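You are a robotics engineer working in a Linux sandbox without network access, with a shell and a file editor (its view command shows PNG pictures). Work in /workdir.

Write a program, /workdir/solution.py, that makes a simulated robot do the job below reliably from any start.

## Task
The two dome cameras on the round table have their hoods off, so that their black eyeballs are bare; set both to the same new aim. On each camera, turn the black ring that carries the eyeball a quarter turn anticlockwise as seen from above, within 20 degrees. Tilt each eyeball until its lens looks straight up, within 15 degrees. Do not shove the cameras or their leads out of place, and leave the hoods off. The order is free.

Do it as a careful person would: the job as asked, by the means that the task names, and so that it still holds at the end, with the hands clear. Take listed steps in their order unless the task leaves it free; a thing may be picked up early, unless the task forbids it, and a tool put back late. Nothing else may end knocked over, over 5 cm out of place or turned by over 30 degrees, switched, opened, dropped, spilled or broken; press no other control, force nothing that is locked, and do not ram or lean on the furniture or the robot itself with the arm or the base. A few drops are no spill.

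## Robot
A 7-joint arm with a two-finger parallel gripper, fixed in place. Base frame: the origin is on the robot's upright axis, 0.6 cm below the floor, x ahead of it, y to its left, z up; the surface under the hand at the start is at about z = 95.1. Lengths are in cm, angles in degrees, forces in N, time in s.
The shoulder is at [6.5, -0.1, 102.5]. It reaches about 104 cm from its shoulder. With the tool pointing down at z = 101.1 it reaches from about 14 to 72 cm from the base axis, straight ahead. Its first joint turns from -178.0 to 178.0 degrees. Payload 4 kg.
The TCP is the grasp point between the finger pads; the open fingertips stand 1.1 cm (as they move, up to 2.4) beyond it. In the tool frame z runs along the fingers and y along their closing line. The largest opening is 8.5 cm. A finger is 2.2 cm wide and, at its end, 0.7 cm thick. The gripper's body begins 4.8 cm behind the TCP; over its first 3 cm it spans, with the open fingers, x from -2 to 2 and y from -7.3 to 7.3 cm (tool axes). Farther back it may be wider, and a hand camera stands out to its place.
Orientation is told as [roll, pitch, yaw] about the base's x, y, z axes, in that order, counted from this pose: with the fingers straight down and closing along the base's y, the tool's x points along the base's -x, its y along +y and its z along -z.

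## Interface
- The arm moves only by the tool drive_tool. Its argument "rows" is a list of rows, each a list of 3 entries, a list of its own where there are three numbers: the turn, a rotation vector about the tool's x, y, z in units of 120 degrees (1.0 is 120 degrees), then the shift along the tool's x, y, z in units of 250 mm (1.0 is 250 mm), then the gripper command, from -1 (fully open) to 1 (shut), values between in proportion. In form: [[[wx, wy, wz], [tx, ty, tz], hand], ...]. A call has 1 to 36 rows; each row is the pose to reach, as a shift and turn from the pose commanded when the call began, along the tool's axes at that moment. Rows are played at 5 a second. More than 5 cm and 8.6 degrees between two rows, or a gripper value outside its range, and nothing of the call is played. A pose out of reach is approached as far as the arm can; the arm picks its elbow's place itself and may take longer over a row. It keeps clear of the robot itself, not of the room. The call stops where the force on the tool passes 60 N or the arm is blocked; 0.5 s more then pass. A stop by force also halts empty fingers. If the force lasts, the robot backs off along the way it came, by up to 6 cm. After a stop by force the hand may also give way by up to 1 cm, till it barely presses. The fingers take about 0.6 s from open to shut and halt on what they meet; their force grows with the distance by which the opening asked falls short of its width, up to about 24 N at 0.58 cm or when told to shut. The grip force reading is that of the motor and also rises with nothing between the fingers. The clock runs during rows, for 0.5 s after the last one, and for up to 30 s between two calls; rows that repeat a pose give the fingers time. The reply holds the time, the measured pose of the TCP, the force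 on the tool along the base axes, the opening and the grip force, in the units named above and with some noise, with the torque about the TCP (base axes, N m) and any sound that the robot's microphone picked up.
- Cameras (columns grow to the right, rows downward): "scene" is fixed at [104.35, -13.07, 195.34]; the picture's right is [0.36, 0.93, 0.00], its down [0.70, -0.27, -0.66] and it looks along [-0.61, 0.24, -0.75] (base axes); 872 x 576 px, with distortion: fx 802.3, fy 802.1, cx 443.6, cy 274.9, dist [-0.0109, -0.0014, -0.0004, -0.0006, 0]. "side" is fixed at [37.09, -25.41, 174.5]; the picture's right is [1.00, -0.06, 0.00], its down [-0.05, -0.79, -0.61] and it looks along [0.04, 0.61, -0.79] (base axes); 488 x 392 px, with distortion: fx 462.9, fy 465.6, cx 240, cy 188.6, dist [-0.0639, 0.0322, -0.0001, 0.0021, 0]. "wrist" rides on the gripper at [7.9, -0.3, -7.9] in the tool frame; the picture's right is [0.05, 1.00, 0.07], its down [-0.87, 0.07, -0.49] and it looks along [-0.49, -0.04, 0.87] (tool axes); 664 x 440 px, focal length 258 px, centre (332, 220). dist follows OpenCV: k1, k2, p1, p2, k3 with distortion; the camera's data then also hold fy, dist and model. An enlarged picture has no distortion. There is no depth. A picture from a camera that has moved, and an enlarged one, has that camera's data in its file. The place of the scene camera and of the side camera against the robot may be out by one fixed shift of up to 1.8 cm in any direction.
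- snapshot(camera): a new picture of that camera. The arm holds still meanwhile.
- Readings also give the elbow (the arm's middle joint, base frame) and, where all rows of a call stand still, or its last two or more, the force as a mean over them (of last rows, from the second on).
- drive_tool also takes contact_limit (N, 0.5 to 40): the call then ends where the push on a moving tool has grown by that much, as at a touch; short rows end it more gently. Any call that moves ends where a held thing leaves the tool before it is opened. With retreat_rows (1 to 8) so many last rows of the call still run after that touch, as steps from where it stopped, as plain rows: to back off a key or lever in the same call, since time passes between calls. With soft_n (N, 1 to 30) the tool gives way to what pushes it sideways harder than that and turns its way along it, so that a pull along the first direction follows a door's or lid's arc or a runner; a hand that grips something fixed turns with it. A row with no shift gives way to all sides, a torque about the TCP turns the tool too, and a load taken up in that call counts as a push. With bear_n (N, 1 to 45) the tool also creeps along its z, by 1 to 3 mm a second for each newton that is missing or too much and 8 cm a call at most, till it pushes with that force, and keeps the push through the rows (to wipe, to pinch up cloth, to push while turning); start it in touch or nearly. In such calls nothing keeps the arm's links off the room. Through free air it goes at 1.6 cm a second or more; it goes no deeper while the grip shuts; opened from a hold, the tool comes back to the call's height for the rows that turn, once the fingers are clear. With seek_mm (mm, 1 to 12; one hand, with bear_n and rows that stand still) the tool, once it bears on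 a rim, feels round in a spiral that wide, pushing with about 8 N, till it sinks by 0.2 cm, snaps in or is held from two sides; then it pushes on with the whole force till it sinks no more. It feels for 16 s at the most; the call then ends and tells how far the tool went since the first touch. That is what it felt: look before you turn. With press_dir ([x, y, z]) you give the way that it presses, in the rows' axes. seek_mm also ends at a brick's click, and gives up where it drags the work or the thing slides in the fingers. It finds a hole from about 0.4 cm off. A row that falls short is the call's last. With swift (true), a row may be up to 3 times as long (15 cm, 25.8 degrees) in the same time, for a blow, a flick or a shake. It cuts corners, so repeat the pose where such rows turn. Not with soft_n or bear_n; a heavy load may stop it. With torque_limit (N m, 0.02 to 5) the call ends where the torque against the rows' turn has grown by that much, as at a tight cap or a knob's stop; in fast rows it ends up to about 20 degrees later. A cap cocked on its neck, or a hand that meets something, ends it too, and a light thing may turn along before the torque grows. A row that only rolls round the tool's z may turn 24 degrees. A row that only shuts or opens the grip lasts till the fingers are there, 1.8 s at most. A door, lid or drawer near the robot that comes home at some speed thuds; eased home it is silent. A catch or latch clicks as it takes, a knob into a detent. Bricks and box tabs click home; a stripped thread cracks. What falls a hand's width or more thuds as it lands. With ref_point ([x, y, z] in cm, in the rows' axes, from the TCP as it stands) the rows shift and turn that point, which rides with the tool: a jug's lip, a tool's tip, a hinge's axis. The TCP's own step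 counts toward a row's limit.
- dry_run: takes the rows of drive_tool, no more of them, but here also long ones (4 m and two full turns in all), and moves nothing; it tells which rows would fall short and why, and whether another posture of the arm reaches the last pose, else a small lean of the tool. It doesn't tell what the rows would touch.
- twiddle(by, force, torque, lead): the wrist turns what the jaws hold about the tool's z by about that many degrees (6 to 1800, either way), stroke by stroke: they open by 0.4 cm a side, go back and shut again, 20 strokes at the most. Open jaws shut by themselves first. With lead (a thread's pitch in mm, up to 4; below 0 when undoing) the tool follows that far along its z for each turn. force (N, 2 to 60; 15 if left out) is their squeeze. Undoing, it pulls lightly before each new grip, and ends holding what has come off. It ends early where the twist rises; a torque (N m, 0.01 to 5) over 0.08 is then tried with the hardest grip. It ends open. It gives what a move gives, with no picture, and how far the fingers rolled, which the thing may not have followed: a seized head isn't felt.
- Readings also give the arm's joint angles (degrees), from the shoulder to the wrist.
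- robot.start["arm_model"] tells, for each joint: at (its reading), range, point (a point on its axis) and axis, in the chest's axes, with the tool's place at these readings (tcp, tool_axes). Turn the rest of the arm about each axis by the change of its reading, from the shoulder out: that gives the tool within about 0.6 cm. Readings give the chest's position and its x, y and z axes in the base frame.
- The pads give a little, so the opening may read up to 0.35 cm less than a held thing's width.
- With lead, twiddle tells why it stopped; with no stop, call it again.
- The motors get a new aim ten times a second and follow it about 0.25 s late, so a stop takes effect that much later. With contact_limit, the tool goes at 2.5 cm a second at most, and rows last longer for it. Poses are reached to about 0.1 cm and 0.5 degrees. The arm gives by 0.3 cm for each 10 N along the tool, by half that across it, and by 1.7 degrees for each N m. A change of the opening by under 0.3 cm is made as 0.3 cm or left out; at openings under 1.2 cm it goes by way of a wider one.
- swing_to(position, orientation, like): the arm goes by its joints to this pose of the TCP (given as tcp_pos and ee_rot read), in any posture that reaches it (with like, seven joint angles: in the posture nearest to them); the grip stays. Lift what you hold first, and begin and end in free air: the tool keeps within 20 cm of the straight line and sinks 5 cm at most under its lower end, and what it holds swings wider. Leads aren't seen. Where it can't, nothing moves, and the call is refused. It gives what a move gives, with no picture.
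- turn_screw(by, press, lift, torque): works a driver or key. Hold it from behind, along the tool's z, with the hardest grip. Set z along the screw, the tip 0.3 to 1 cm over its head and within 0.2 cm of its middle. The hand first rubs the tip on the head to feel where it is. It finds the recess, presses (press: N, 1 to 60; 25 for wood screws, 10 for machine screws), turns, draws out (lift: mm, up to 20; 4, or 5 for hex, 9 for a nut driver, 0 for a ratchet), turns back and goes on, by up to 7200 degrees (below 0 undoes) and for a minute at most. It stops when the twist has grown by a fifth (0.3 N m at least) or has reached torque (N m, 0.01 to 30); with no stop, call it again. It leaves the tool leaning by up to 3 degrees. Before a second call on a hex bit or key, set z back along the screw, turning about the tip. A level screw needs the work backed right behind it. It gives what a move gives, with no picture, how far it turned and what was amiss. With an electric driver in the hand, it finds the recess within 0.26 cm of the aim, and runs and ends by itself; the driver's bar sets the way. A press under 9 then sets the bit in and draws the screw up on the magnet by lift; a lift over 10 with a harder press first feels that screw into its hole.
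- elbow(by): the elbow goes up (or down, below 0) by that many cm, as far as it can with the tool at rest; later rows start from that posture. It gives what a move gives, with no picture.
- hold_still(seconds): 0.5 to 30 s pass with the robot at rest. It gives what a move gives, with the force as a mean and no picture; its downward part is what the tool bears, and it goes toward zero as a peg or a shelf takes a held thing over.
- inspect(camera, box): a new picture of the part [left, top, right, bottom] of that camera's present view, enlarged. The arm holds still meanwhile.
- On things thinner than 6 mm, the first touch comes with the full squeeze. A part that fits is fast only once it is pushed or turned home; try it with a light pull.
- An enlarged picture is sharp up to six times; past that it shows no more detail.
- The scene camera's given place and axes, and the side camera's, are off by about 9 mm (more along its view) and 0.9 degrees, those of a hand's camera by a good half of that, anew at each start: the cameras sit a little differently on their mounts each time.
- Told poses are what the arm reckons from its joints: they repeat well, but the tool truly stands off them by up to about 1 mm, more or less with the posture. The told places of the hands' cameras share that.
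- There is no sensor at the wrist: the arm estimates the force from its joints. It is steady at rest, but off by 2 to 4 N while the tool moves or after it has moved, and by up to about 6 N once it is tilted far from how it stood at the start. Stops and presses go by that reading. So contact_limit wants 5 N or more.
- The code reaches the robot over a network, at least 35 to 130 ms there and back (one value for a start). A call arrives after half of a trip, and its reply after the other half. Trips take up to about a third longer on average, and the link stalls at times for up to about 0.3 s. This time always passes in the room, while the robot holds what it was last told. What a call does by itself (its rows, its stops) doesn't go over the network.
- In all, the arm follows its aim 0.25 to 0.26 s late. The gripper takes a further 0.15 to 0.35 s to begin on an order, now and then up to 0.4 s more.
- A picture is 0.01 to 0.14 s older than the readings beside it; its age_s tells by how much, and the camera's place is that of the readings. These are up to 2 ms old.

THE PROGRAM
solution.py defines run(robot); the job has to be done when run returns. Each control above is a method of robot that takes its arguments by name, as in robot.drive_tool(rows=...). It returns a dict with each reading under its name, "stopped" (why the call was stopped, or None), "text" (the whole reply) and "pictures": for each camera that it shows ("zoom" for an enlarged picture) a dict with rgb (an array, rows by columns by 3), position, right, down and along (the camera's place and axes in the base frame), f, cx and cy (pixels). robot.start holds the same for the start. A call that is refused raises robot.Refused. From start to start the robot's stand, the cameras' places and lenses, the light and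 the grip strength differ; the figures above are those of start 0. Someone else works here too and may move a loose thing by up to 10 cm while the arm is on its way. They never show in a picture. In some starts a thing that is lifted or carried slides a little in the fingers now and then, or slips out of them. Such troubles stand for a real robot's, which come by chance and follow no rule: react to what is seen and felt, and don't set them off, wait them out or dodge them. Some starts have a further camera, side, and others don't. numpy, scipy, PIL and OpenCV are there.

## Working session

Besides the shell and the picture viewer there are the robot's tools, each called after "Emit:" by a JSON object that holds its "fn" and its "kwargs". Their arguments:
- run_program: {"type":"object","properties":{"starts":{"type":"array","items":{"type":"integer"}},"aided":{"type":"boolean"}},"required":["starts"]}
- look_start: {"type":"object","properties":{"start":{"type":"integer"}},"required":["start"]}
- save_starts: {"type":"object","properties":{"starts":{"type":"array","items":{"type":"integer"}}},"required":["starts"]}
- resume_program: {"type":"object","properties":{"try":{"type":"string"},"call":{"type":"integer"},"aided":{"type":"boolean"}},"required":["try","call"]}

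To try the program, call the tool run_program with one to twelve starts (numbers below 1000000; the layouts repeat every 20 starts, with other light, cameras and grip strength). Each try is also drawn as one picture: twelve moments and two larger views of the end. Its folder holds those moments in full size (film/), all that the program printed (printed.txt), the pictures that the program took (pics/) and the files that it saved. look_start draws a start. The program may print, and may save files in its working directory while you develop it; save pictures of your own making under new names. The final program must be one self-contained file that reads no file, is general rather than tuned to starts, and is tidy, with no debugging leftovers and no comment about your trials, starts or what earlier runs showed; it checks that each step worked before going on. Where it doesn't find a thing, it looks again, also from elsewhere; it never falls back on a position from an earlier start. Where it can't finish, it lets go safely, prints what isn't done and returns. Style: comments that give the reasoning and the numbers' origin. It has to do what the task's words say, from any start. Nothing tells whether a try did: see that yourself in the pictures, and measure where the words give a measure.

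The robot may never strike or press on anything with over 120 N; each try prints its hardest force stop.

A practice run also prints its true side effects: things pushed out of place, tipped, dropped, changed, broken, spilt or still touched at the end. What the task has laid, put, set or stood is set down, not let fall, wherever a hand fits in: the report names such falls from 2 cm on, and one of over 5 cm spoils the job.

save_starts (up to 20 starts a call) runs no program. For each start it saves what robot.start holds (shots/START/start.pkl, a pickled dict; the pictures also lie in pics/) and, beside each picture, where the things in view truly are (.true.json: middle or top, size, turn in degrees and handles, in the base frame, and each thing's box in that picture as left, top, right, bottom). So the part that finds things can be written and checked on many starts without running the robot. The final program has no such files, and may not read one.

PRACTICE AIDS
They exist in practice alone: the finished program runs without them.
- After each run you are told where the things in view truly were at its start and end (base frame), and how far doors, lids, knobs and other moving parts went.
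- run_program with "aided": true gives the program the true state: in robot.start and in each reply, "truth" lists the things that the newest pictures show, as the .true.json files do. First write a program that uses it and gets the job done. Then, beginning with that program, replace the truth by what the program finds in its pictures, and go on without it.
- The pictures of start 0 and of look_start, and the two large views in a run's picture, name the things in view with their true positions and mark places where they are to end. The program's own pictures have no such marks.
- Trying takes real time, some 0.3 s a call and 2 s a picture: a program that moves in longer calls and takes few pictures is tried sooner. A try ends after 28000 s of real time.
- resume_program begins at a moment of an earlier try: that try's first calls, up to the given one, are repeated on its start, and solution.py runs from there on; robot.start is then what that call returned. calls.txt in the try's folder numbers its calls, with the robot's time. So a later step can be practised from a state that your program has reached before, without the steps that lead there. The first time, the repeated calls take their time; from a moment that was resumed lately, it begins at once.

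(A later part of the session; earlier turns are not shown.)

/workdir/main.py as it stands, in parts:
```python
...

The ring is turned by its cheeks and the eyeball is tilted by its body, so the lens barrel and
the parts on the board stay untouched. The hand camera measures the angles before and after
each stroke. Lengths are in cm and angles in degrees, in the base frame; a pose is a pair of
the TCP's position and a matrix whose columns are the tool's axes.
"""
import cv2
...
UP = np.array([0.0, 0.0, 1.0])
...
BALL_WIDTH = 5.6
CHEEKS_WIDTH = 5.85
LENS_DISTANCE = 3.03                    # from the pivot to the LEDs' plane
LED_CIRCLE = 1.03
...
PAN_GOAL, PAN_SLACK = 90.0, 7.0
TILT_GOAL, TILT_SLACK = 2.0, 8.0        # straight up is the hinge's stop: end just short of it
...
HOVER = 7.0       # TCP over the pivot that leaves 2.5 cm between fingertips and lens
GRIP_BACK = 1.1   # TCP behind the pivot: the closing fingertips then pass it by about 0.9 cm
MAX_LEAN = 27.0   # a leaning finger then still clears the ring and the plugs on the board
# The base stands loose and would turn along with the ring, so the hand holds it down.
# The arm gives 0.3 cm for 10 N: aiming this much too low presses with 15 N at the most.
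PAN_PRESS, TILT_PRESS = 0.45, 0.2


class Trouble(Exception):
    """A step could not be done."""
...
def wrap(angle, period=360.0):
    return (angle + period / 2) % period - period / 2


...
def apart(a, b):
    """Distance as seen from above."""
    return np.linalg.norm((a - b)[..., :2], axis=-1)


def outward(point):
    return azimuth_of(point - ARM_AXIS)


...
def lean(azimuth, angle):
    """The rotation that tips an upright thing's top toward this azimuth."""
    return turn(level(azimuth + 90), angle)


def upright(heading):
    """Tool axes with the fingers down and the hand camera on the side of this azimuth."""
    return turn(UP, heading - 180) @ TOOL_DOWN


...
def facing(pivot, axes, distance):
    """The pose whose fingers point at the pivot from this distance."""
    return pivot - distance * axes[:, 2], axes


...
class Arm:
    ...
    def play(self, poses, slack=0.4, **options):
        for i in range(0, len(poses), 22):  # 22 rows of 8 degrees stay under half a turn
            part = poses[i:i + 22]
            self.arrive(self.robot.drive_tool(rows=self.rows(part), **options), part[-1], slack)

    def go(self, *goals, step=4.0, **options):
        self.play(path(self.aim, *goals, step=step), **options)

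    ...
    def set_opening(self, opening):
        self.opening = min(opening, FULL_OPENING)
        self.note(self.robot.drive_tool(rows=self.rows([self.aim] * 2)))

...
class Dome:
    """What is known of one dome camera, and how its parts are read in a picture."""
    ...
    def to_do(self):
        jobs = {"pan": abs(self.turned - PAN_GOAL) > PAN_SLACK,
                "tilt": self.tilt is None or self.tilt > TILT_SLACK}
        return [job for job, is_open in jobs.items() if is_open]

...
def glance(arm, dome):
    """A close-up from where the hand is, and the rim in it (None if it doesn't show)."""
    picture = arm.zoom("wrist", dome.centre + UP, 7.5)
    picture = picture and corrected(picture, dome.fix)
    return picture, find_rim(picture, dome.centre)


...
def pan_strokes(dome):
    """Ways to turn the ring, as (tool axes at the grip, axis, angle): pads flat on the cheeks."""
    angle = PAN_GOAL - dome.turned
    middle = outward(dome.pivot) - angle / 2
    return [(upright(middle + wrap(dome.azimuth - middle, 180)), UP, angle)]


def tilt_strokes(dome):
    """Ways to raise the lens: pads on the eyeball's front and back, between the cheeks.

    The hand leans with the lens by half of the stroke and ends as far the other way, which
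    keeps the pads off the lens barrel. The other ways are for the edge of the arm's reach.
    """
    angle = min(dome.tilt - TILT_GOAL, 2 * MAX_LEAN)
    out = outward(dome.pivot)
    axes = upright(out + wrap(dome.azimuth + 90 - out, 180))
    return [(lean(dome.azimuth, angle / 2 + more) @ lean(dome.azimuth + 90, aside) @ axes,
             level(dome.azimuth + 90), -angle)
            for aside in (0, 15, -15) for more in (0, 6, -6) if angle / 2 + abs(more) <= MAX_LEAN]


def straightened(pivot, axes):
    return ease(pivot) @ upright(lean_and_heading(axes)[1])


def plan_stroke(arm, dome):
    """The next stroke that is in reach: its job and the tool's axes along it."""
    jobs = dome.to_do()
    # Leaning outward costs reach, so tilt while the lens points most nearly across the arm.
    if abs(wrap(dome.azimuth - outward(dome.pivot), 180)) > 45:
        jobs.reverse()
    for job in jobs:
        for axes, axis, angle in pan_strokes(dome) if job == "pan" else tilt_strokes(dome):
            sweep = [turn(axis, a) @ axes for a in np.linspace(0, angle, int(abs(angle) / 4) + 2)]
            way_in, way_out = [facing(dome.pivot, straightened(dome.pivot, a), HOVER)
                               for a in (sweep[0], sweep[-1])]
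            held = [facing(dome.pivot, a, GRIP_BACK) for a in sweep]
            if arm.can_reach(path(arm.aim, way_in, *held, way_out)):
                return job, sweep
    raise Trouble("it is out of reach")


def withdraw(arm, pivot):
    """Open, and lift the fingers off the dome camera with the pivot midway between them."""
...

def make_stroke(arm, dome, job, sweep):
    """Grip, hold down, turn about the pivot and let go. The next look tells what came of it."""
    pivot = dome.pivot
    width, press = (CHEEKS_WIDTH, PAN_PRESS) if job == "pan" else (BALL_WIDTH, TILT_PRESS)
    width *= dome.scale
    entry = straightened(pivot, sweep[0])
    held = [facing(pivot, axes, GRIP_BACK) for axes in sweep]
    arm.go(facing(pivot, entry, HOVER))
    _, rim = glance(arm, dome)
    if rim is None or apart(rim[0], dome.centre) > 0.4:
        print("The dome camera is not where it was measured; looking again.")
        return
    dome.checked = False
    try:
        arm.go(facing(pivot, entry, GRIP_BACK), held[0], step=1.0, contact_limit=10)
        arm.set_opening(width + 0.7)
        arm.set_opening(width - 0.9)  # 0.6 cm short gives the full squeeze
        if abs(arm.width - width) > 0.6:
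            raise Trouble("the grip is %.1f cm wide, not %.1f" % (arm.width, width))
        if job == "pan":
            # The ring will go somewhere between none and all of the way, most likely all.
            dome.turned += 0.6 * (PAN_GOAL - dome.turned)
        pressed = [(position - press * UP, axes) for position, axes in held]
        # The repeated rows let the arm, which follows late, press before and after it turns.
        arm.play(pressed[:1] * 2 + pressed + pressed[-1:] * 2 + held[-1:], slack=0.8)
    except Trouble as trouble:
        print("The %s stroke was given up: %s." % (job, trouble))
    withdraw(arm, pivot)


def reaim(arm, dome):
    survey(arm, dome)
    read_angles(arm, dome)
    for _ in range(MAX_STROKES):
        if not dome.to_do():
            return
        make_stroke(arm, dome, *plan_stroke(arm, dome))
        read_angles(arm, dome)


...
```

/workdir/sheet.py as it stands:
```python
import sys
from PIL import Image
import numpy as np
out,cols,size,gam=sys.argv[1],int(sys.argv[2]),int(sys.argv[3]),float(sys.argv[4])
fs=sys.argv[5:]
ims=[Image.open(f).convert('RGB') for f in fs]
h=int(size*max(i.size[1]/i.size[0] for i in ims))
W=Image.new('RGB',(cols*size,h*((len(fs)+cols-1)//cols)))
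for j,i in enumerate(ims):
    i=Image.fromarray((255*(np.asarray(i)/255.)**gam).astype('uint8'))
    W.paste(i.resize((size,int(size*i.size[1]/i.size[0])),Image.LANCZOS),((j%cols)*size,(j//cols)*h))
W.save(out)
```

```bash
cd /workdir && python sheet.py /tmp/s.png 3 500 0.7 runs/010_start0/pics/011_zoom.png runs/010_start0/pics/087_zoom.png runs/010_start0/pics/145_zoom.png runs/010_start0/pics/005_wrist.png runs/010_start0/pics/000_side.png runs/010_start0/pics/000_scene.png; cat runs/007_start5/log.txt | cut -c1-250 | head -80
```

```text
note 0.0 [36.49, 8.87, 120.52] [0.0, 0.1, -0.1] [0.0, 0.0, 0.0] 8.51 0.2 [13.2, 1.6, -2.9, 75.7, 0.0, 102.8, 163.9] [7.21, -0.32, 144.49] None 
find_rim ([29.83, 23.06, 96.5], 104)
find_rim ([49.14, 19.19, 96.5], 90)
note 9.6 [31.89, 24.99, 123.1] [0.0, -0.2, -135.8] [1.1, 0.1, -1.0] 8.51 0.1 [42.4, 8.7, -1.8, 62.9, 0.3, 108.7, 0.1] [11.01, 3.9, 144.09] None 
note 12.4 [29.7, 21.52, 114.55] [-0.2, 22.2, -76.1] [0.1, 1.8, 0.7] 8.51 0.1 [28.0, -4.2, 6.6, 96.5, -21.6, 85.2, 83.9] [3.62, -1.87, 144.38] None 
find_rim ([29.56, 24.48, 96.5], 114)
note 14.7 [26.96, 26.47, 108.58] [-0.1, -11.9, -45.7] [1.2, -0.4, -0.1] 8.51 0.2 [47.9, 6.4, -15.7, 93.8, 13.0, 84.2, 68.9] [9.49, 2.99, 144.3] None 
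find_rim ([28.92, 24.87, 96.5], 91)
note 19.9 [31.34, 23.15, 108.61] [-3.9, -7.6, 161.9] [0.3, 1.0, 0.1] 8.51 0.3 [36.1, 5.1, 1.6, 94.3, -8.6, 82.2, -51.5] [9.38, 1.81, 144.38] None 
note 21.3 [32.11, 22.57, 108.59] [0.1, -11.9, 133.9] [0.3, 1.5, 0.5] 8.51 0.0 [34.4, 6.1, 4.7, 93.9, -12.1, 83.3, -74.0] [10.01, 2.1, 144.32] None 
find_rim ([30.88, 23.86, 96.5], 93)
note 26.3 [29.69, 21.56, 114.57] [-0.1, 22.1, -75.9] [1.1, 0.7, -0.7] 8.51 0.1 [26.9, -4.1, 5.4, 96.4, -21.6, 85.2, 84.0] [3.58, -1.79, 144.49] None 
find_rim ([29.46, 24.41, 96.5], 114)
fit_rim [[29.93, 24.35, 95.14], 4.99, [0.47, 0.29, -0.22, 0.29, -0.23, 0.69]]
find_lens [-0.06  0.63  0.78] 1.04
note 28.2 [29.36, 25.69, 107.73] [0.1, -0.1, -84.6] [1.3, 1.0, 0.7] 8.51 0.0 [39.5, 5.5, -9.0, 95.0, 1.0, 79.5, 46.7] [9.39, 2.1, 144.39] None 
find_rim ([29.92, 24.34, 95.14], 98)
find_bosses 12.0 3.42
find_mark 96.5 1.74
find_lens [-0.08  0.63  0.78] 0.17
note 30.2 [29.46, 24.14, 107.78] [0.2, 8.1, -54.3] [0.5, 1.2, 1.2] 8.51 0.1 [31.4, 3.3, -7.2, 97.9, -7.8, 78.3, 88.6] [8.29, 0.69, 144.5] None 
find_rim ([29.95, 24.31, 95.14], 113)
find_bosses 11.5 4.49
find_mark 96.5 1.55
find_lens [-0.06  0.63  0.78] 1.34
read_angles [29.95 24.31 98.69] turned 0.0 tilt 38.9 az 96.5
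can_reach True
note 34.5 [29.91, 24.32, 105.66] [-0.2, 0.0, -173.6] [1.9, 0.4, 0.1] 8.51 0.1 [47.4, 4.8, 2.5, 99.5, -0.4, 75.6, -38.4] [8.79, 2.3, 144.41] None 
find_rim ([29.93, 24.33, 95.14], 92)
note 38.2 [29.96, 24.7, 99.74] [18.4, 0.0, -173.7] [0.9, -0.6, 0.7] 8.51 0.1 [56.5, 17.9, 0.4, 97.4, 11.8, 79.2, -53.5] [13.6, 10.49, 142.49] None 
note 39.7 [29.91, 24.72, 99.75] [18.4, 0.0, -173.7] [0.8, -0.4, 0.0] 6.33 0.0 [56.5, 17.9, 0.4, 97.4, 11.8, 79.2, -53.5] [13.6, 10.49, 142.49] None mean force: [0.79, -0.44, 0.05]
note 41.2 [29.9, 24.73, 99.75] [18.4, 0.0, -173.7] [0.7, -0.3, 0.6] 5.57 87.8 [56.5, 17.8, 0.4, 97.4, 11.8, 79.3, -53.5] [13.6, 10.49, 142.49] None mean force: [0.7, -0.42, 0.64]
note 45.0 [30.0, 24.06, 99.75] [-18.4, -0.2, -173.4] [-0.7, 1.1, 2.4] 5.57 87.8 [34.8, 2.1, 5.6, 117.3, -21.1, 55.4, -11.4] [7.61, 0.49, 144.51] None 
note 46.4 [29.95, 23.96, 99.77] [-18.4, -0.2, -173.4] [1.0, 1.2, -0.7] 8.51 0.0 [34.8, 1.9, 5.6, 117.4, -21.1, 55.4, -11.3] [7.5, 0.41, 144.5] None mean force: [0.81, 1.24, -0.11]
note 48.3 [29.96, 24.36, 105.66] [-0.2, 0.2, -173.6] [0.2, 1.0, 0.0] 8.51 0.1 [44.9, 4.9, -0.3, 99.5, 0.0, 75.3, -38.8] [8.91, 2.12, 144.4] None 
make_stroke tilt
note 51.3 [29.33, 25.57, 107.67] [0.2, -0.1, -83.6] [1.4, 0.3, 0.1] 8.51 0.0 [40.3, 5.3, -8.1, 95.4, 1.0, 79.3, 47.9] [9.2, 1.98, 144.4] None 
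find_rim ([29.87, 24.42, 95.14], 93)
find_bosses 12.5 3.41
find_mark 96.5 1.75
find_lens [0.   0.04 1.  ] 1.01
read_angles [29.87 24.42 98.69] turned -1.0 tilt 2.5 az 96.5
can_reach True
note 56.8 [29.9, 24.43, 105.77] [0.0, 0.3, 104.2] [1.5, 0.9, 1.5] 8.51 0.0 [46.5, 5.1, 1.0, 99.0, 0.1, 76.1, -121.3] [8.99, 2.38, 144.4] None 
note 57.6 [29.85, 24.37, 105.71] [0.0, 0.3, 96.7] [1.7, 0.3, 0.0] 8.51 0.1 [46.8, 5.0, 1.4, 99.2, 0.1, 75.9, -128.8] [8.91, 2.29, 144.4] None 
find_rim ([29.9, 24.43, 95.14], 91)
note 61.0 [29.88, 24.35, 99.74] [0.0, 0.3, 96.8] [0.7, 1.2, 1.7] 8.51 0.0 [51.1, 7.8, 6.4, 107.6, -0.7, 64.9, -127.7] [10.1, 4.2, 144.2] None 
note 62.3 [29.88, 24.35, 99.75] [0.0, 0.3, 96.3] [1.4, 0.5, 1.1] 6.51 0.0 [51.2, 7.8, 6.4, 107.6, -0.7, 64.9, -128.2] [10.1, 4.2, 144.2] None mean force: [1.18, 0.7, 1.22]
note 63.7 [29.86, 24.36, 99.79] [0.0, 0.3, 96.3] [-0.6, -0.4, 1.6] 6.28 90.1 [51.2, 7.8, 6.4, 107.5, -0.7, 64.9, -128.2] [10.01, 4.18, 144.21] None mean force: [0.68, 0.59, 1.35]
note 68.7 [29.87, 24.45, 99.78] [0.0, 0.4, 171.6] [-4.0, -0.4, 14.7] 6.28 90.4 [43.8, 7.8, -2.1, 107.5, 0.7, 64.5, -54.7] [10.52, 3.59, 144.21] None 
note 70.7 [29.92, 24.43, 99.79] [0.1, 0.3, -172.4] [2.2, 0.4, -0.7] 6.28 89.5 [42.1, 7.9, -4.0, 107.5, 0.9, 64.5, -38.9] [10.61, 3.39, 144.2] None 
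note 72.0 [29.88, 24.35, 99.8] [0.4, 0.0, -172.4] [0.6, -0.5, -0.2] 8.51 0.1 [42.2, 8.1, -4.0, 107.2, 1.0, 65.0, -38.9] [10.7, 3.49, 144.1] None mean force: [1.31, -0.15, -0.13]
note 73.6 [29.88, 24.43, 105.74] [-0.3, 0.1, -172.4] [0.4, -0.6, -1.2] 8.51 0.1 [41.5, 5.0, -4.1, 99.3, 0.1, 75.5, -38.0] [9.12, 2.0, 144.41] None 
make_stroke pan
note 76.6 [29.23, 25.7, 107.57] [0.0, 0.0, -83.5] [2.5, 0.2, 0.0] 8.51 0.0 [37.0, 5.5, -11.9, 95.3, 1.1, 79.3, 47.5] [9.5, 1.89, 144.4] None 
find_rim ([29.82, 24.41, 95.14], 94)
find_bosses 38.5 3.32
find_mark 0.0 -0.00
find_lens [-0.04 -0.    1.  ] 0.94
note 78.6 [29.41, 24.18, 107.7] [-0.2, 8.0, -53.7] [1.2, 1.8, -0.5] 8.51 0.0 [28.8, 3.7, -10.2, 97.6, -7.5, 78.6, 88.8] [8.6, 0.8, 144.5] None 
find_rim ([29.79, 24.37, 95.14], 106)
find_bosses 38.5 3.28
find_mark 0.0 -0.00
find_lens [-0.02 -0.    1.  ] 1.14
note 81.5 [29.34, 24.65, 107.69] [-0.1, 7.8, -113.8] [0.5, 1.6, 0.6] 8.51 0.1 [31.5, -0.8, -11.8, 102.1, -3.4, 71.5, 23.8] [5.7, -0.79, 144.58] None 
find_rim ([29.78, 24.4, 95.14], 107)
find_bosses 38.5 3.36
find_mark 0.0 -0.00
find_lens [-0.04 -0.02  1.  ] 1.12
note 83.7 [28.98, 27.28, 107.27] [-0.1, -9.8, -83.6] [0.9, 0.8, -0.1] 8.51 0.1 [43.4, 12.6, -14.9, 88.6, 9.1, 87.1, 37.1] [12.88, 5.79, 143.62] None 
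find_rim ([29.82, 24.4, 95.14], 90)
find_bosses 38.5 3.13
find_mark 0.0 -0.00
find_lens [-0.04 -0.02  1.  ] 0.30
note 86.3 [28.46, 24.73, 107.62] [0.0, 0.1, -33.5] [0.8, 1.2, -0.5] 8.51 0.1 [30.8, 4.1, -17.9, 96.9, 1.2, 79.2, 97.5] [8.69, 1.0, 144.5] None 
find_rim ([29.81, 24.39, 95.14], 93)
find_bosses 38.5 3.22
find_mark 188.0 1.61
find_lens [-0.04 -0.    1.  ] 0.96
read_angles [29.81 24.39 98.69] turned 64.5 tilt 2.5 az 188.0
```

View /tmp/s.png

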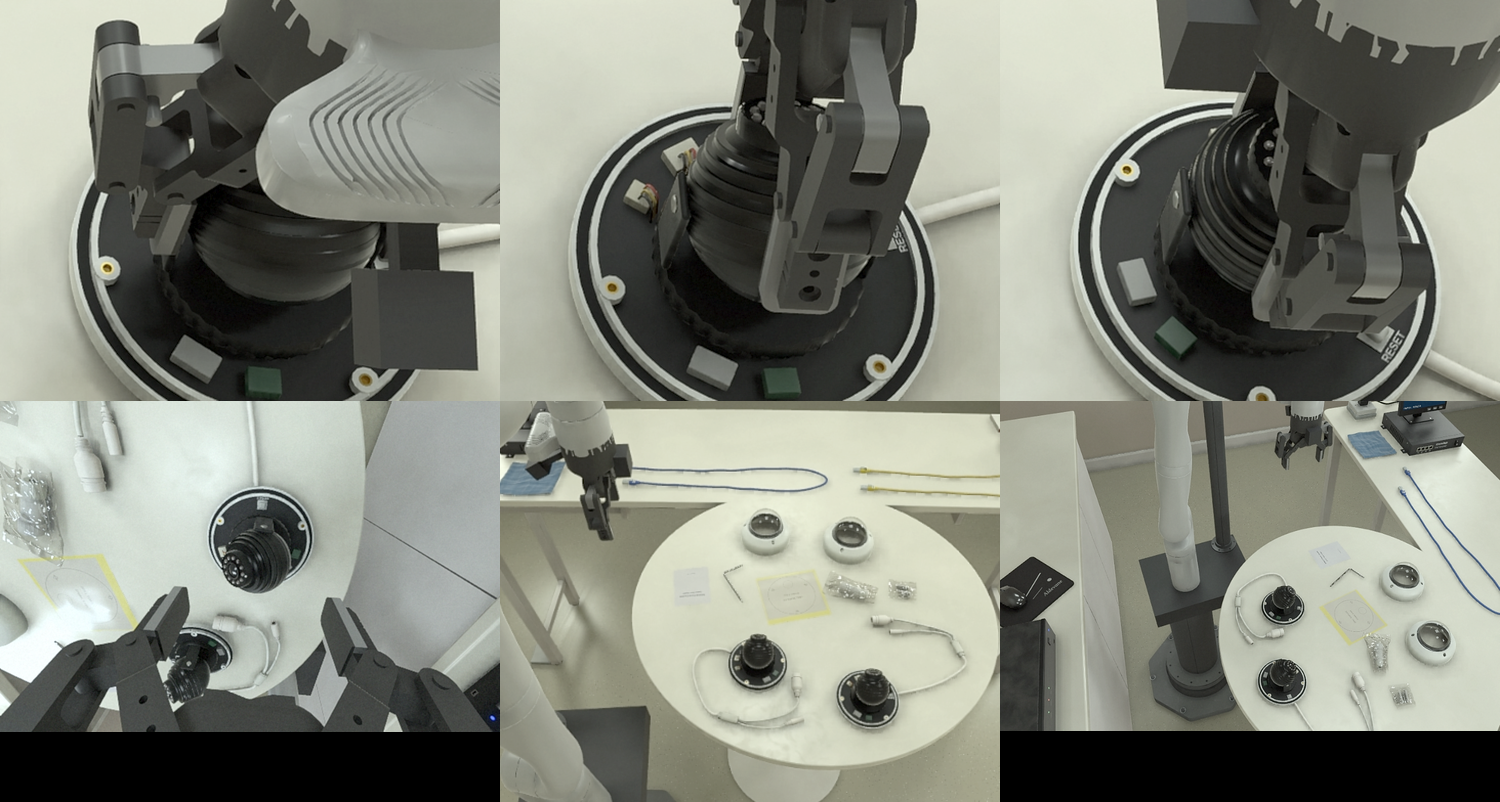

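```bash
cd /workdir && cp main.py main_v1.py && python - <<'EOF'
import re
s=open('main.py').read()
def rep(a,b):
    global s
    assert s.count(a)==1,(s.count(a),a)
    s=s.replace(a,b)
rep('''The ring is turned by its cheeks and the eyeball is tilted by its body, so the lens barrel and
the parts on the board stay untouched. The hand camera measures the angles before and after
each stroke. Lengths are in cm and angles in degrees, in the base frame; a pose is a pair of
the TCP's position and a matrix whose columns are the tool's axes.
''','''The fingers take the eyeball by its front and back, between the cheeks, once to tilt it and once
to turn its ring, so the lens barrel and the parts on the board stay untouched. The hand camera
measures the angles before and after each stroke. Lengths are in cm and angles in degrees, in
the base frame; a pose is the TCP's position and a matrix whose columns are the tool's axes.
''')
rep("CHEEKS_WIDTH = 5.85\n","")
rep('''# The arm gives 0.3 cm for 10 N: aiming this much too low presses with 15 N at the most.
PAN_PRESS, TILT_PRESS = 0.45, 0.2
''','''# The arm gives 0.3 cm for 10 N: aiming this much too low presses with up to 27 N and 7 N.
PRESS = {"pan": 0.8, "tilt": 0.2}
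''')
rep('''        jobs = {"pan": abs(self.turned - PAN_GOAL) > PAN_SLACK,
                "tilt": self.tilt is None or self.tilt > TILT_SLACK}
''','''        """The open jobs. Tilt comes first: the hand can then stand upright to turn the ring."""
        jobs = {"tilt": self.tilt is None or self.tilt > TILT_SLACK,
                "pan": abs(self.turned - PAN_GOAL) > PAN_SLACK}
''')
rep('''    """Ways to turn the ring, as (tool axes at the grip, axis, angle): pads flat on the cheeks."""
    angle = PAN_GOAL - dome.turned
    middle = outward(dome.pivot) - angle / 2
    return [(upright(middle + wrap(dome.azimuth - middle, 180)), UP, angle)]
''','''    """Ways to turn the ring, as (tool axes at the grip, axis, angle).

    The hand leans half as far as the lens does, which keeps the pads off the lens barrel.
    """
    angle = PAN_GOAL - dome.turned
    middle = outward(dome.pivot) - angle / 2
    axes = upright(middle + wrap(dome.azimuth + 90 - middle, 180))
    return [(lean(dome.azimuth, min(dome.tilt / 2, MAX_LEAN)) @ axes, UP, angle)]
''')
rep('''    """Ways to raise the lens: pads on the eyeball's front and back, between the cheeks.

    The hand leans with the lens by half of the stroke and ends as far the other way, which
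    keeps the pads off the lens barrel. The other ways are for the edge of the arm's reach.
    """
''','''    """Ways to raise the lens, in the same form.

    The hand leans with the lens by half of the stroke and ends as far the other way. The
    ways with other leans are for the edge of the arm's reach.
    """
''')
rep('''    jobs = dome.to_do()
    # Leaning outward costs reach, so tilt while the lens points most nearly across the arm.
    if abs(wrap(dome.azimuth - outward(dome.pivot), 180)) > 45:
        jobs.reverse()
    for job in jobs:
''','''    for job in dome.to_do():
''')
old=s[s.index('def make_stroke'):s.index('def reaim')]
rep(old,'''def grip(arm, dome, gently):
    """Close on the eyeball, and check by the width that it is the eyeball that is held."""
    width = dome.scale * BALL_WIDTH
    arm.set_opening(width + 0.7)
    arm.set_opening(width - 0.9)  # 0.6 cm short gives the full squeeze
    if gently:
        held = arm.width
        arm.set_opening(held + 0.5)
        arm.set_opening(held - 0.22)  # about 20 N, however strong the gripper is
    if abs(arm.width - width) > 0.4:
        raise Trouble("the grip is %.1f cm wide, not %.1f" % (arm.width, width))


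def make_stroke(arm, dome, job, sweep):
    """Grip, hold down, turn about the pivot and let go. The next look tells what came of it."""
    pivot = dome.pivot
    entry = straightened(pivot, sweep[0])
    held = [facing(pivot, axes, GRIP_BACK) for axes in sweep]
    pressed = [(position - PRESS[job] * UP, axes) for position, axes in held]
    arm.go(facing(pivot, entry, HOVER))
    _, rim = glance(arm, dome)
    if rim is None or apart(rim[0], dome.centre) > 0.4:
        print("The dome camera is not where it was measured; looking again.")
        return
    dome.checked = False
    try:
        arm.go(facing(pivot, entry, GRIP_BACK), held[0], step=1.0, contact_limit=10)
        grip(arm, dome, gently=job == "pan")  # the ring runs more freely under a gentle grip
        if job == "pan":
            # The ring will go somewhere between none and all of the way, most likely all.
            dome.azimuth += PAN_GOAL - dome.turned
            dome.turned += 0.6 * (PAN_GOAL - dome.turned)
        # The repeated rows let the arm, which follows late, press before and after it turns.
        arm.play(pressed[:1] * 3 + pressed + pressed[-1:] * 2 + held[-1:], slack=PRESS[job] + 0.5)
    except Trouble as trouble:
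        print("The %s stroke was given up: %s." % (job, trouble))
    withdraw(arm, pivot)


''')
open('main.py','w').write(s)
EOF
cat main.py tail.py > solution.py; python -c "import ast;ast.parse(open('solution.py').read())"
```

```text
(no output)
```

Emit:
{"fn": "run_program", "kwargs": {"starts": [5,6,8,10]}}

```text
start 5: the program ran to its end; ended at 158 s after 83 calls; force stops 0; side effects: none; picture: runs/011_start5/film.png
truly, at the start (base frame, cm): second dome camera eyeball middle [30.1, 24.3, 98.5], turned to 40.0 degrees (shut 0.0, open 75.0); second dome camera pan ring middle [30.1, 24.3, 95.4], turned to 0.0 degrees (shut -175.0, open 175.0); first dome camera eyeball middle [50.5, 20.1, 98.5], turned to 40.0 degrees (shut 0.0, open 75.0); first dome camera pan ring middle [50.5, 20.1, 95.4], turned to 0.0 degrees (shut -175.0, open 175.0); second camera power socket middle [38.1, 14.2, 94.0], turned 117.0 degrees; second camera power tail middle [32.3, 12.5, 94.0]; second dome camera lens barrel middle [29.9, 26.0, 100.6], turned to 144.0 degrees (shut -175.0, open 175.0); second camera network tail middle [34.1, 15.0, 94.1]; first dome camera lens barrel middle [50.3, 21.8, 100.6], turned to 160.3 degrees (shut -175.0, open 175.0); second camera lead splitter middle [26.4, 13.1, 94.0], turned 82.0 degrees; second camera network socket middle [37.5, 21.0, 94.6], turned -173.0 degrees; second dome camera middle [30.1, 24.3, 94.3], turned -173.0 degrees; first dome camera middle [50.5, 20.1, 94.3], turned -173.0 degrees; second dome camera reset button middle [31.3, 28.2, 95.0], slid to -0.0 (shut 0.0, open 0.1); second camera lead middle [20.7, 20.7, 93.9]; first camera lead middle [63.7, 25.9, 93.9]
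truly, at the end (base frame, cm): second dome camera eyeball middle [30.0, 24.4, 98.5], turned to 2.7 degrees (shut 0.0, open 75.0); second dome camera pan ring middle [30.0, 24.4, 95.4], turned to 90.0 degrees (shut -175.0, open 175.0); first dome camera eyeball middle [50.5, 20.3, 98.5], turned to 3.4 degrees (shut 0.0, open 75.0); first dome camera pan ring middle [50.5, 20.3, 95.4], turned to 89.8 degrees (shut -175.0, open 175.0); first dome camera lens barrel middle [50.3, 20.3, 101.2], turned to 160.3 degrees (shut -175.0, open 175.0); first dome camera middle [50.5, 20.3, 94.3], turned -174.0 degrees; second dome camera lens barrel middle [29.9, 24.4, 101.2], turned to 144.0 degrees (shut -175.0, open 175.0); second camera power socket middle [38.1, 14.2, 94.0], turned 117.0 degrees; second camera network socket middle [37.5, 21.0, 94.6], turned -173.0 degrees; second camera network tail middle [34.1, 15.0, 94.1]; second camera power tail middle [32.3, 12.5, 94.0]; first camera lead middle [63.7, 26.0, 93.9]; second dome camera middle [30.0, 24.4, 94.3], turned -173.0 degrees; second dome camera reset button middle [31.3, 28.3, 95.0], slid to -0.0 (shut 0.0, open 0.1); first camera power socket middle [56.8, 35.5, 94.0], turned -79.0 degrees; second camera lead splitter middle [26.4, 13.1, 94.0], turned 83.0 degrees
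truly, parts that move: second dome camera eyeball turns from 0 (shut) to 75 (open) degrees: 40 at the start, 2.7 to 40 on the way, 2.7 at the end; second dome camera pan ring turns from -175 (shut) to 175 (open) degrees: 0 at the start, 0 to 90 on the way, 90 at the end; first dome camera eyeball turns from 0 (shut) to 75 (open) degrees: 40 at the start, 3.3 to 40 on the way, 3.4 at the end; first dome camera pan ring turns from -175 (shut) to 175 (open) degrees: 0 at the start, 0 to 89.8 on the way, 89.8 at the end; second dome camera lens barrel turns from -175 (shut) to 175 (open) degrees: 144 at the start, 144 to 144 on the way, 144 at the end; first dome camera lens barrel turns from -175 (shut) to 175 (open) degrees: 160.3 at the start, 160.3 to 160.3 on the way, 160.3 at the end; second dome camera reset button slides from 0 (shut) to 1 (open) mm: -0 at the start, -0 to -0 on the way, -0 at the end; first dome camera reset button slides from 0 (shut) to 1 (open) mm: -0 at the start, -0 to -0 on the way, -0 at the end
Done: dome camera at (30, 24), ring turned by 90 degrees, lens 1 degrees from straight up.
Done: dome camera at (50, 20), ring turned by 90 degrees, lens 3 degrees from straight up.

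start 6: the program ran to its end; ended at 153 s after 81 calls; force stops 0; side effects: none; picture: runs/011_start6/film.png
truly, at the start (base frame, cm): second dome camera eyeball middle [65.4, 20.7, 98.9], turned to 40.0 degrees (shut 0.0, open 75.0); second dome camera pan ring middle [65.4, 20.7, 95.9], turned to 0.0 degrees (shut -175.0, open 175.0); first dome camera eyeball middle [45.9, 28.2, 98.9], turned to 40.0 degrees (shut 0.0, open 75.0); first dome camera pan ring middle [45.9, 28.2, 95.9], turned to 0.0 degrees (shut -175.0, open 175.0); first camera lead middle [31.9, 24.5, 94.3]; first camera lead splitter middle [26.4, 17.8, 94.5], turned 13.0 degrees; first camera power tail middle [30.7, 14.4, 94.4]; first dome camera lens barrel middle [45.8, 26.5, 101.0], turned to -168.8 degrees (shut -175.0, open 175.0); first camera network tail middle [31.4, 13.0, 94.6]; first camera power socket middle [37.3, 13.9, 94.5], turned 92.0 degrees; first dome camera middle [45.9, 28.2, 94.8], turned -2.0 degrees; first camera network socket middle [40.0, 11.4, 95.0], turned 90.0 degrees; mounting screw middle [34.0, 5.1, 94.4], turned -104.0 degrees; wall anchor middle [34.0, 4.2, 94.5], turned 79.0 degrees; screw bag middle [34.0, 3.7, 94.6]; mounting screw middle [33.9, 3.4, 94.4], turned -91.0 degrees
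truly, at the end (base frame, cm): second dome camera eyeball middle [65.3, 20.9, 98.9], turned to 3.5 degrees (shut 0.0, open 75.0); second dome camera pan ring middle [65.3, 20.9, 95.9], turned to 89.0 degrees (shut -175.0, open 175.0); first dome camera eyeball middle [45.8, 28.3, 98.9], turned to 4.2 degrees (shut 0.0, open 75.0); first dome camera pan ring middle [45.8, 28.3, 95.9], turned to 90.2 degrees (shut -175.0, open 175.0); first dome camera lens barrel middle [46.0, 28.3, 101.6], turned to -168.8 degrees (shut -175.0, open 175.0); second dome camera lens barrel middle [65.5, 20.9, 101.6], turned to 118.4 degrees (shut -175.0, open 175.0); first camera network socket middle [40.0, 11.4, 95.0], turned 90.0 degrees; gland bag middle [45.4, 4.1, 95.2]; cable gland middle [45.5, 3.7, 95.1], turned -116.0 degrees; gland nut middle [42.8, 5.0, 95.0], turned -116.0 degrees; first camera power socket middle [37.3, 13.9, 94.5], turned 92.0 degrees; second dome camera reset button middle [63.4, 17.3, 95.4], slid to -0.0 (shut 0.0, open 0.1); first dome camera middle [45.8, 28.3, 94.8], turned -3.0 degrees; drill template middle [57.5, 4.4, 94.0], its own corners [[52.2, -2.8, 94.1], [65.2, -0.3, 94.0], [62.9, 11.6, 94.0], [49.9, 9.2, 94.0]], 100% lying open; second camera network socket middle [59.5, 26.4, 95.1], turned 4.0 degrees; first camera network tail middle [31.4, 13.0, 94.6]
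truly, parts that move: second dome camera eyeball turns from 0 (shut) to 75 (open) degrees: 40 at the start, 3.4 to 40.1 on the way, 3.5 at the end; second dome camera pan ring turns from -175 (shut) to 175 (open) degrees: 0 at the start, 0 to 89 on the way, 89 at the end; first dome camera eyeball turns from 0 (shut) to 75 (open) degrees: 40 at the start, 3.3 to 40.1 on the way, 4.2 at the end; first dome camera pan ring turns from -175 (shut) to 175 (open) degrees: 0 at the start, 0 to 90.2 on the way, 90.2 at the end; first dome camera lens barrel turns from -175 (shut) to 175 (open) degrees: -168.8 at the start, -168.8 to -168.8 on the way, -168.8 at the end; first dome camera reset button slides from 0 (shut) to 1 (open) mm: -0 at the start, -0 to -0 on the way, -0 at the end; second dome camera lens barrel turns from -175 (shut) to 175 (open) degrees: 118.4 at the start, 118.4 to 118.4 on the way, 118.4 at the end; second dome camera reset button slides from 0 (shut) to 1 (open) mm: -0 at the start, -0 to -0 on the way, -0 at the end
Done: dome camera at (46, 28), ring turned by 90 degrees, lens 4 degrees from straight up.
Done: dome camera at (65, 21), ring turned by 90 degrees, lens 2 degrees from straight up.

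start 8: the program ran to its end; ended at 155 s after 83 calls; force stops 0; side effects: none; picture: runs/011_start8/film.png
truly, at the start (base frame, cm): second dome camera eyeball middle [40.0, -4.6, 100.2], turned to 40.0 degrees (shut 0.0, open 75.0); second dome camera pan ring middle [40.0, -4.6, 97.1], turned to 0.0 degrees (shut -175.0, open 175.0); first dome camera eyeball middle [51.2, -22.2, 100.2], turned to 40.0 degrees (shut 0.0, open 75.0); first dome camera pan ring middle [51.2, -22.2, 97.1], turned to 0.0 degrees (shut -175.0, open 175.0); second camera power tail middle [33.1, -14.4, 95.7]; second camera power socket middle [38.1, -17.3, 95.7], turned 71.0 degrees; second camera network tail middle [35.9, -14.5, 95.8]; second camera lead splitter middle [29.4, -9.7, 95.8], turned 36.0 degrees; first dome camera lens barrel middle [52.3, -20.9, 102.3], turned to -57.8 degrees (shut -175.0, open 175.0); second camera network socket middle [43.5, -15.0, 96.3], turned 116.0 degrees; second dome camera lens barrel middle [41.1, -3.2, 102.3], turned to -172.5 degrees (shut -175.0, open 175.0); first dome camera middle [51.2, -22.2, 96.0], turned 141.0 degrees; second dome camera middle [40.0, -4.6, 96.0], turned 141.0 degrees; second camera lead middle [30.9, -0.3, 95.6]
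truly, at the end (base frame, cm): second dome camera eyeball middle [40.1, -4.6, 100.2], turned to 2.9 degrees (shut 0.0, open 75.0); second dome camera pan ring middle [40.1, -4.6, 97.1], turned to 91.2 degrees (shut -175.0, open 175.0); first dome camera eyeball middle [51.2, -22.4, 100.2], turned to 4.0 degrees (shut 0.0, open 75.0); first dome camera pan ring middle [51.2, -22.4, 97.1], turned to 89.9 degrees (shut -175.0, open 175.0); first dome camera lens barrel middle [51.1, -22.2, 102.9], turned to -57.8 degrees (shut -175.0, open 175.0); first dome camera middle [51.2, -22.4, 96.0], turned 141.0 degrees; second camera network socket middle [43.5, -15.0, 96.3], turned 116.0 degrees; second camera power socket middle [38.1, -17.3, 95.7], turned 71.0 degrees; second dome camera lens barrel middle [40.0, -4.5, 102.9], turned to -172.5 degrees (shut -175.0, open 175.0); second camera network tail middle [35.9, -14.5, 95.8]; second camera power tail middle [33.1, -14.4, 95.7]; second dome camera middle [40.1, -4.6, 96.0], turned 141.0 degrees; second camera lead splitter middle [29.4, -9.7, 95.8], turned 36.0 degrees; first camera lead middle [64.5, -27.7, 95.6]; first camera power socket middle [66.8, -16.0, 95.7], turned -125.0 degrees; first camera network socket middle [65.9, -12.3, 96.3], turned -127.0 degrees
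truly, parts that move: second dome camera eyeball turns from 0 (shut) to 75 (open) degrees: 40 at the start, 2.9 to 40.1 on the way, 2.9 at the end; second dome camera pan ring turns from -175 (shut) to 175 (open) degrees: 0 at the start, -0.3 to 91.2 on the way, 91.2 at the end; first dome camera eyeball turns from 0 (shut) to 75 (open) degrees: 40 at the start, 3 to 40.1 on the way, 4 at the end; first dome camera pan ring turns from -175 (shut) to 175 (open) degrees: 0 at the start, 0 to 89.9 on the way, 89.9 at the end; first dome camera lens barrel turns from -175 (shut) to 175 (open) degrees: -57.8 at the start, -57.8 to -57.8 on the way, -57.8 at the end; second dome camera lens barrel turns from -175 (shut) to 175 (open) degrees: -172.5 at the start, -172.5 to -172.5 on the way, -172.5 at the end; second dome camera reset button slides from 0 (shut) to 1 (open) mm: -0 at the start, -0 to -0 on the way, -0 at the end; first dome camera reset button slides from 0 (shut) to 1 (open) mm: -0 at the start, -0 to -0 on the way, -0 at the end
Done: dome camera at (40, -5), ring turned by 90 degrees, lens 2 degrees from straight up.
Done: dome camera at (51, -22), ring turned by 90 degrees, lens 4 degrees from straight up.

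start 10: the program ran to its end; ended at 157 s after 83 calls; force stops 0; side effects: none; picture: runs/011_start10/film.png
truly, at the start (base frame, cm): second dome camera eyeball middle [39.3, 10.1, 99.8], turned to 40.0 degrees (shut 0.0, open 75.0); second dome camera pan ring middle [39.3, 10.1, 96.7], turned to 0.0 degrees (shut -175.0, open 175.0); first dome camera eyeball middle [58.3, 1.3, 99.8], turned to 40.0 degrees (shut 0.0, open 75.0); first dome camera pan ring middle [58.3, 1.3, 96.7], turned to 0.0 degrees (shut -175.0, open 175.0); second dome camera lens barrel middle [39.5, 11.8, 101.8], turned to -168.9 degrees (shut -175.0, open 175.0); second camera network tail middle [40.5, -0.6, 95.7]; second dome camera middle [39.3, 10.1, 95.6], turned 174.0 degrees; second camera lead splitter middle [33.1, -0.1, 95.3], turned 67.0 degrees; second camera network socket middle [45.9, 4.1, 95.9], turned 143.0 degrees; second camera power tail middle [38.7, -2.2, 95.3]; second camera power socket middle [44.5, -1.9, 95.3], turned 105.0 degrees; second camera lead middle [29.4, 8.8, 95.1]; first dome camera lens barrel middle [58.5, 3.0, 101.8], turned to 26.8 degrees (shut -175.0, open 175.0); first dome camera middle [58.3, 1.3, 95.6], turned 174.0 degrees; drill template middle [48.3, 25.8, 94.9], its own corners [[54.1, 32.7, 94.9], [41.0, 31.1, 94.8], [42.4, 19.0, 94.9], [55.5, 20.6, 94.8]], 100% lying open; star key middle [36.8, 27.7, 95.0], turned -89.0 degrees
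truly, at the end (base frame, cm): second dome camera eyeball middle [39.4, 10.0, 99.8], turned to 0.5 degrees (shut 0.0, open 75.0); second dome camera pan ring middle [39.4, 10.0, 96.7], turned to 90.3 degrees (shut -175.0, open 175.0); first dome camera eyeball middle [58.3, 1.3, 99.8], turned to 2.0 degrees (shut 0.0, open 75.0); first dome camera pan ring middle [58.3, 1.3, 96.7], turned to 89.9 degrees (shut -175.0, open 175.0); first dome camera lens barrel middle [58.2, 1.3, 102.5], turned to 26.8 degrees (shut -175.0, open 175.0); second dome camera lens barrel middle [39.3, 10.0, 102.5], turned to -168.9 degrees (shut -175.0, open 175.0); second camera power socket middle [44.5, -1.9, 95.3], turned 105.0 degrees; second camera network socket middle [45.9, 4.1, 95.9], turned 143.0 degrees; first dome camera middle [58.3, 1.3, 95.6], turned 174.0 degrees; second camera network tail middle [40.5, -0.6, 95.7]; second camera power tail middle [38.7, -2.2, 95.3]; second dome camera middle [39.4, 10.0, 95.6], turned 174.0 degrees; second camera lead splitter middle [33.1, -0.1, 95.3], turned 67.0 degrees; first camera lead middle [72.4, 4.0, 95.1]; first camera network socket middle [65.3, 17.6, 95.8], turned -94.0 degrees; second camera lead middle [29.4, 8.7, 95.1]
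truly, parts that move: second dome camera eyeball turns from 0 (shut) to 75 (open) degrees: 40 at the start, 0.2 to 40 on the way, 0.5 at the end; second dome camera pan ring turns from -175 (shut) to 175 (open) degrees: 0 at the start, 0 to 90.3 on the way, 90.3 at the end; first dome camera eyeball turns from 0 (shut) to 75 (open) degrees: 40 at the start, 2 to 40.1 on the way, 2 at the end; first dome camera pan ring turns from -175 (shut) to 175 (open) degrees: 0 at the start, -0.2 to 89.9 on the way, 89.9 at the end; second dome camera lens barrel turns from -175 (shut) to 175 (open) degrees: -168.9 at the start, -168.9 to -168.9 on the way, -168.9 at the end; first dome camera lens barrel turns from -175 (shut) to 175 (open) degrees: 26.8 at the start, 26.8 to 26.8 on the way, 26.8 at the end; second dome camera reset button slides from 0 (shut) to 1 (open) mm: -0 at the start, -0 to -0 on the way, -0 at the end; first dome camera reset button slides from 0 (shut) to 1 (open) mm: -0 at the start, -0 to -0 on the way, -0 at the end
Done: dome camera at (39, 10), ring turned by 90 degrees, lens 0 degrees from straight up.
Done: dome camera at (58, 1), ring turned by 90 degrees, lens 3 degrees from straight up.
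```

```bash
cd /workdir && cat >> tail.py <<'EOF'
_hist={}
_oldb=Dome.find_bosses
def _fb(self,p):
    r=_oldb(self,p); self._boss=r[0]; return r
Dome.find_bosses=_fb
_oldr=read_angles
def read_angles(arm,dome):
    _oldr(arm,dome); _hist.setdefault(id(dome),[]).append((dome._boss,dome.centre.copy()))
_oldrun=run
def run(robot):
    _oldrun(robot)
    for h in _hist.values(): print('DEV base turn',[round(float(wrap(b-h[0][0],120)),1) for b,c in h[1:]],'shift',[round(float(apart(c,h[0][1])),2) for b,c in h[1:]])
EOF
cat main.py tail.py > solution.py
```

```text
(no output)
```

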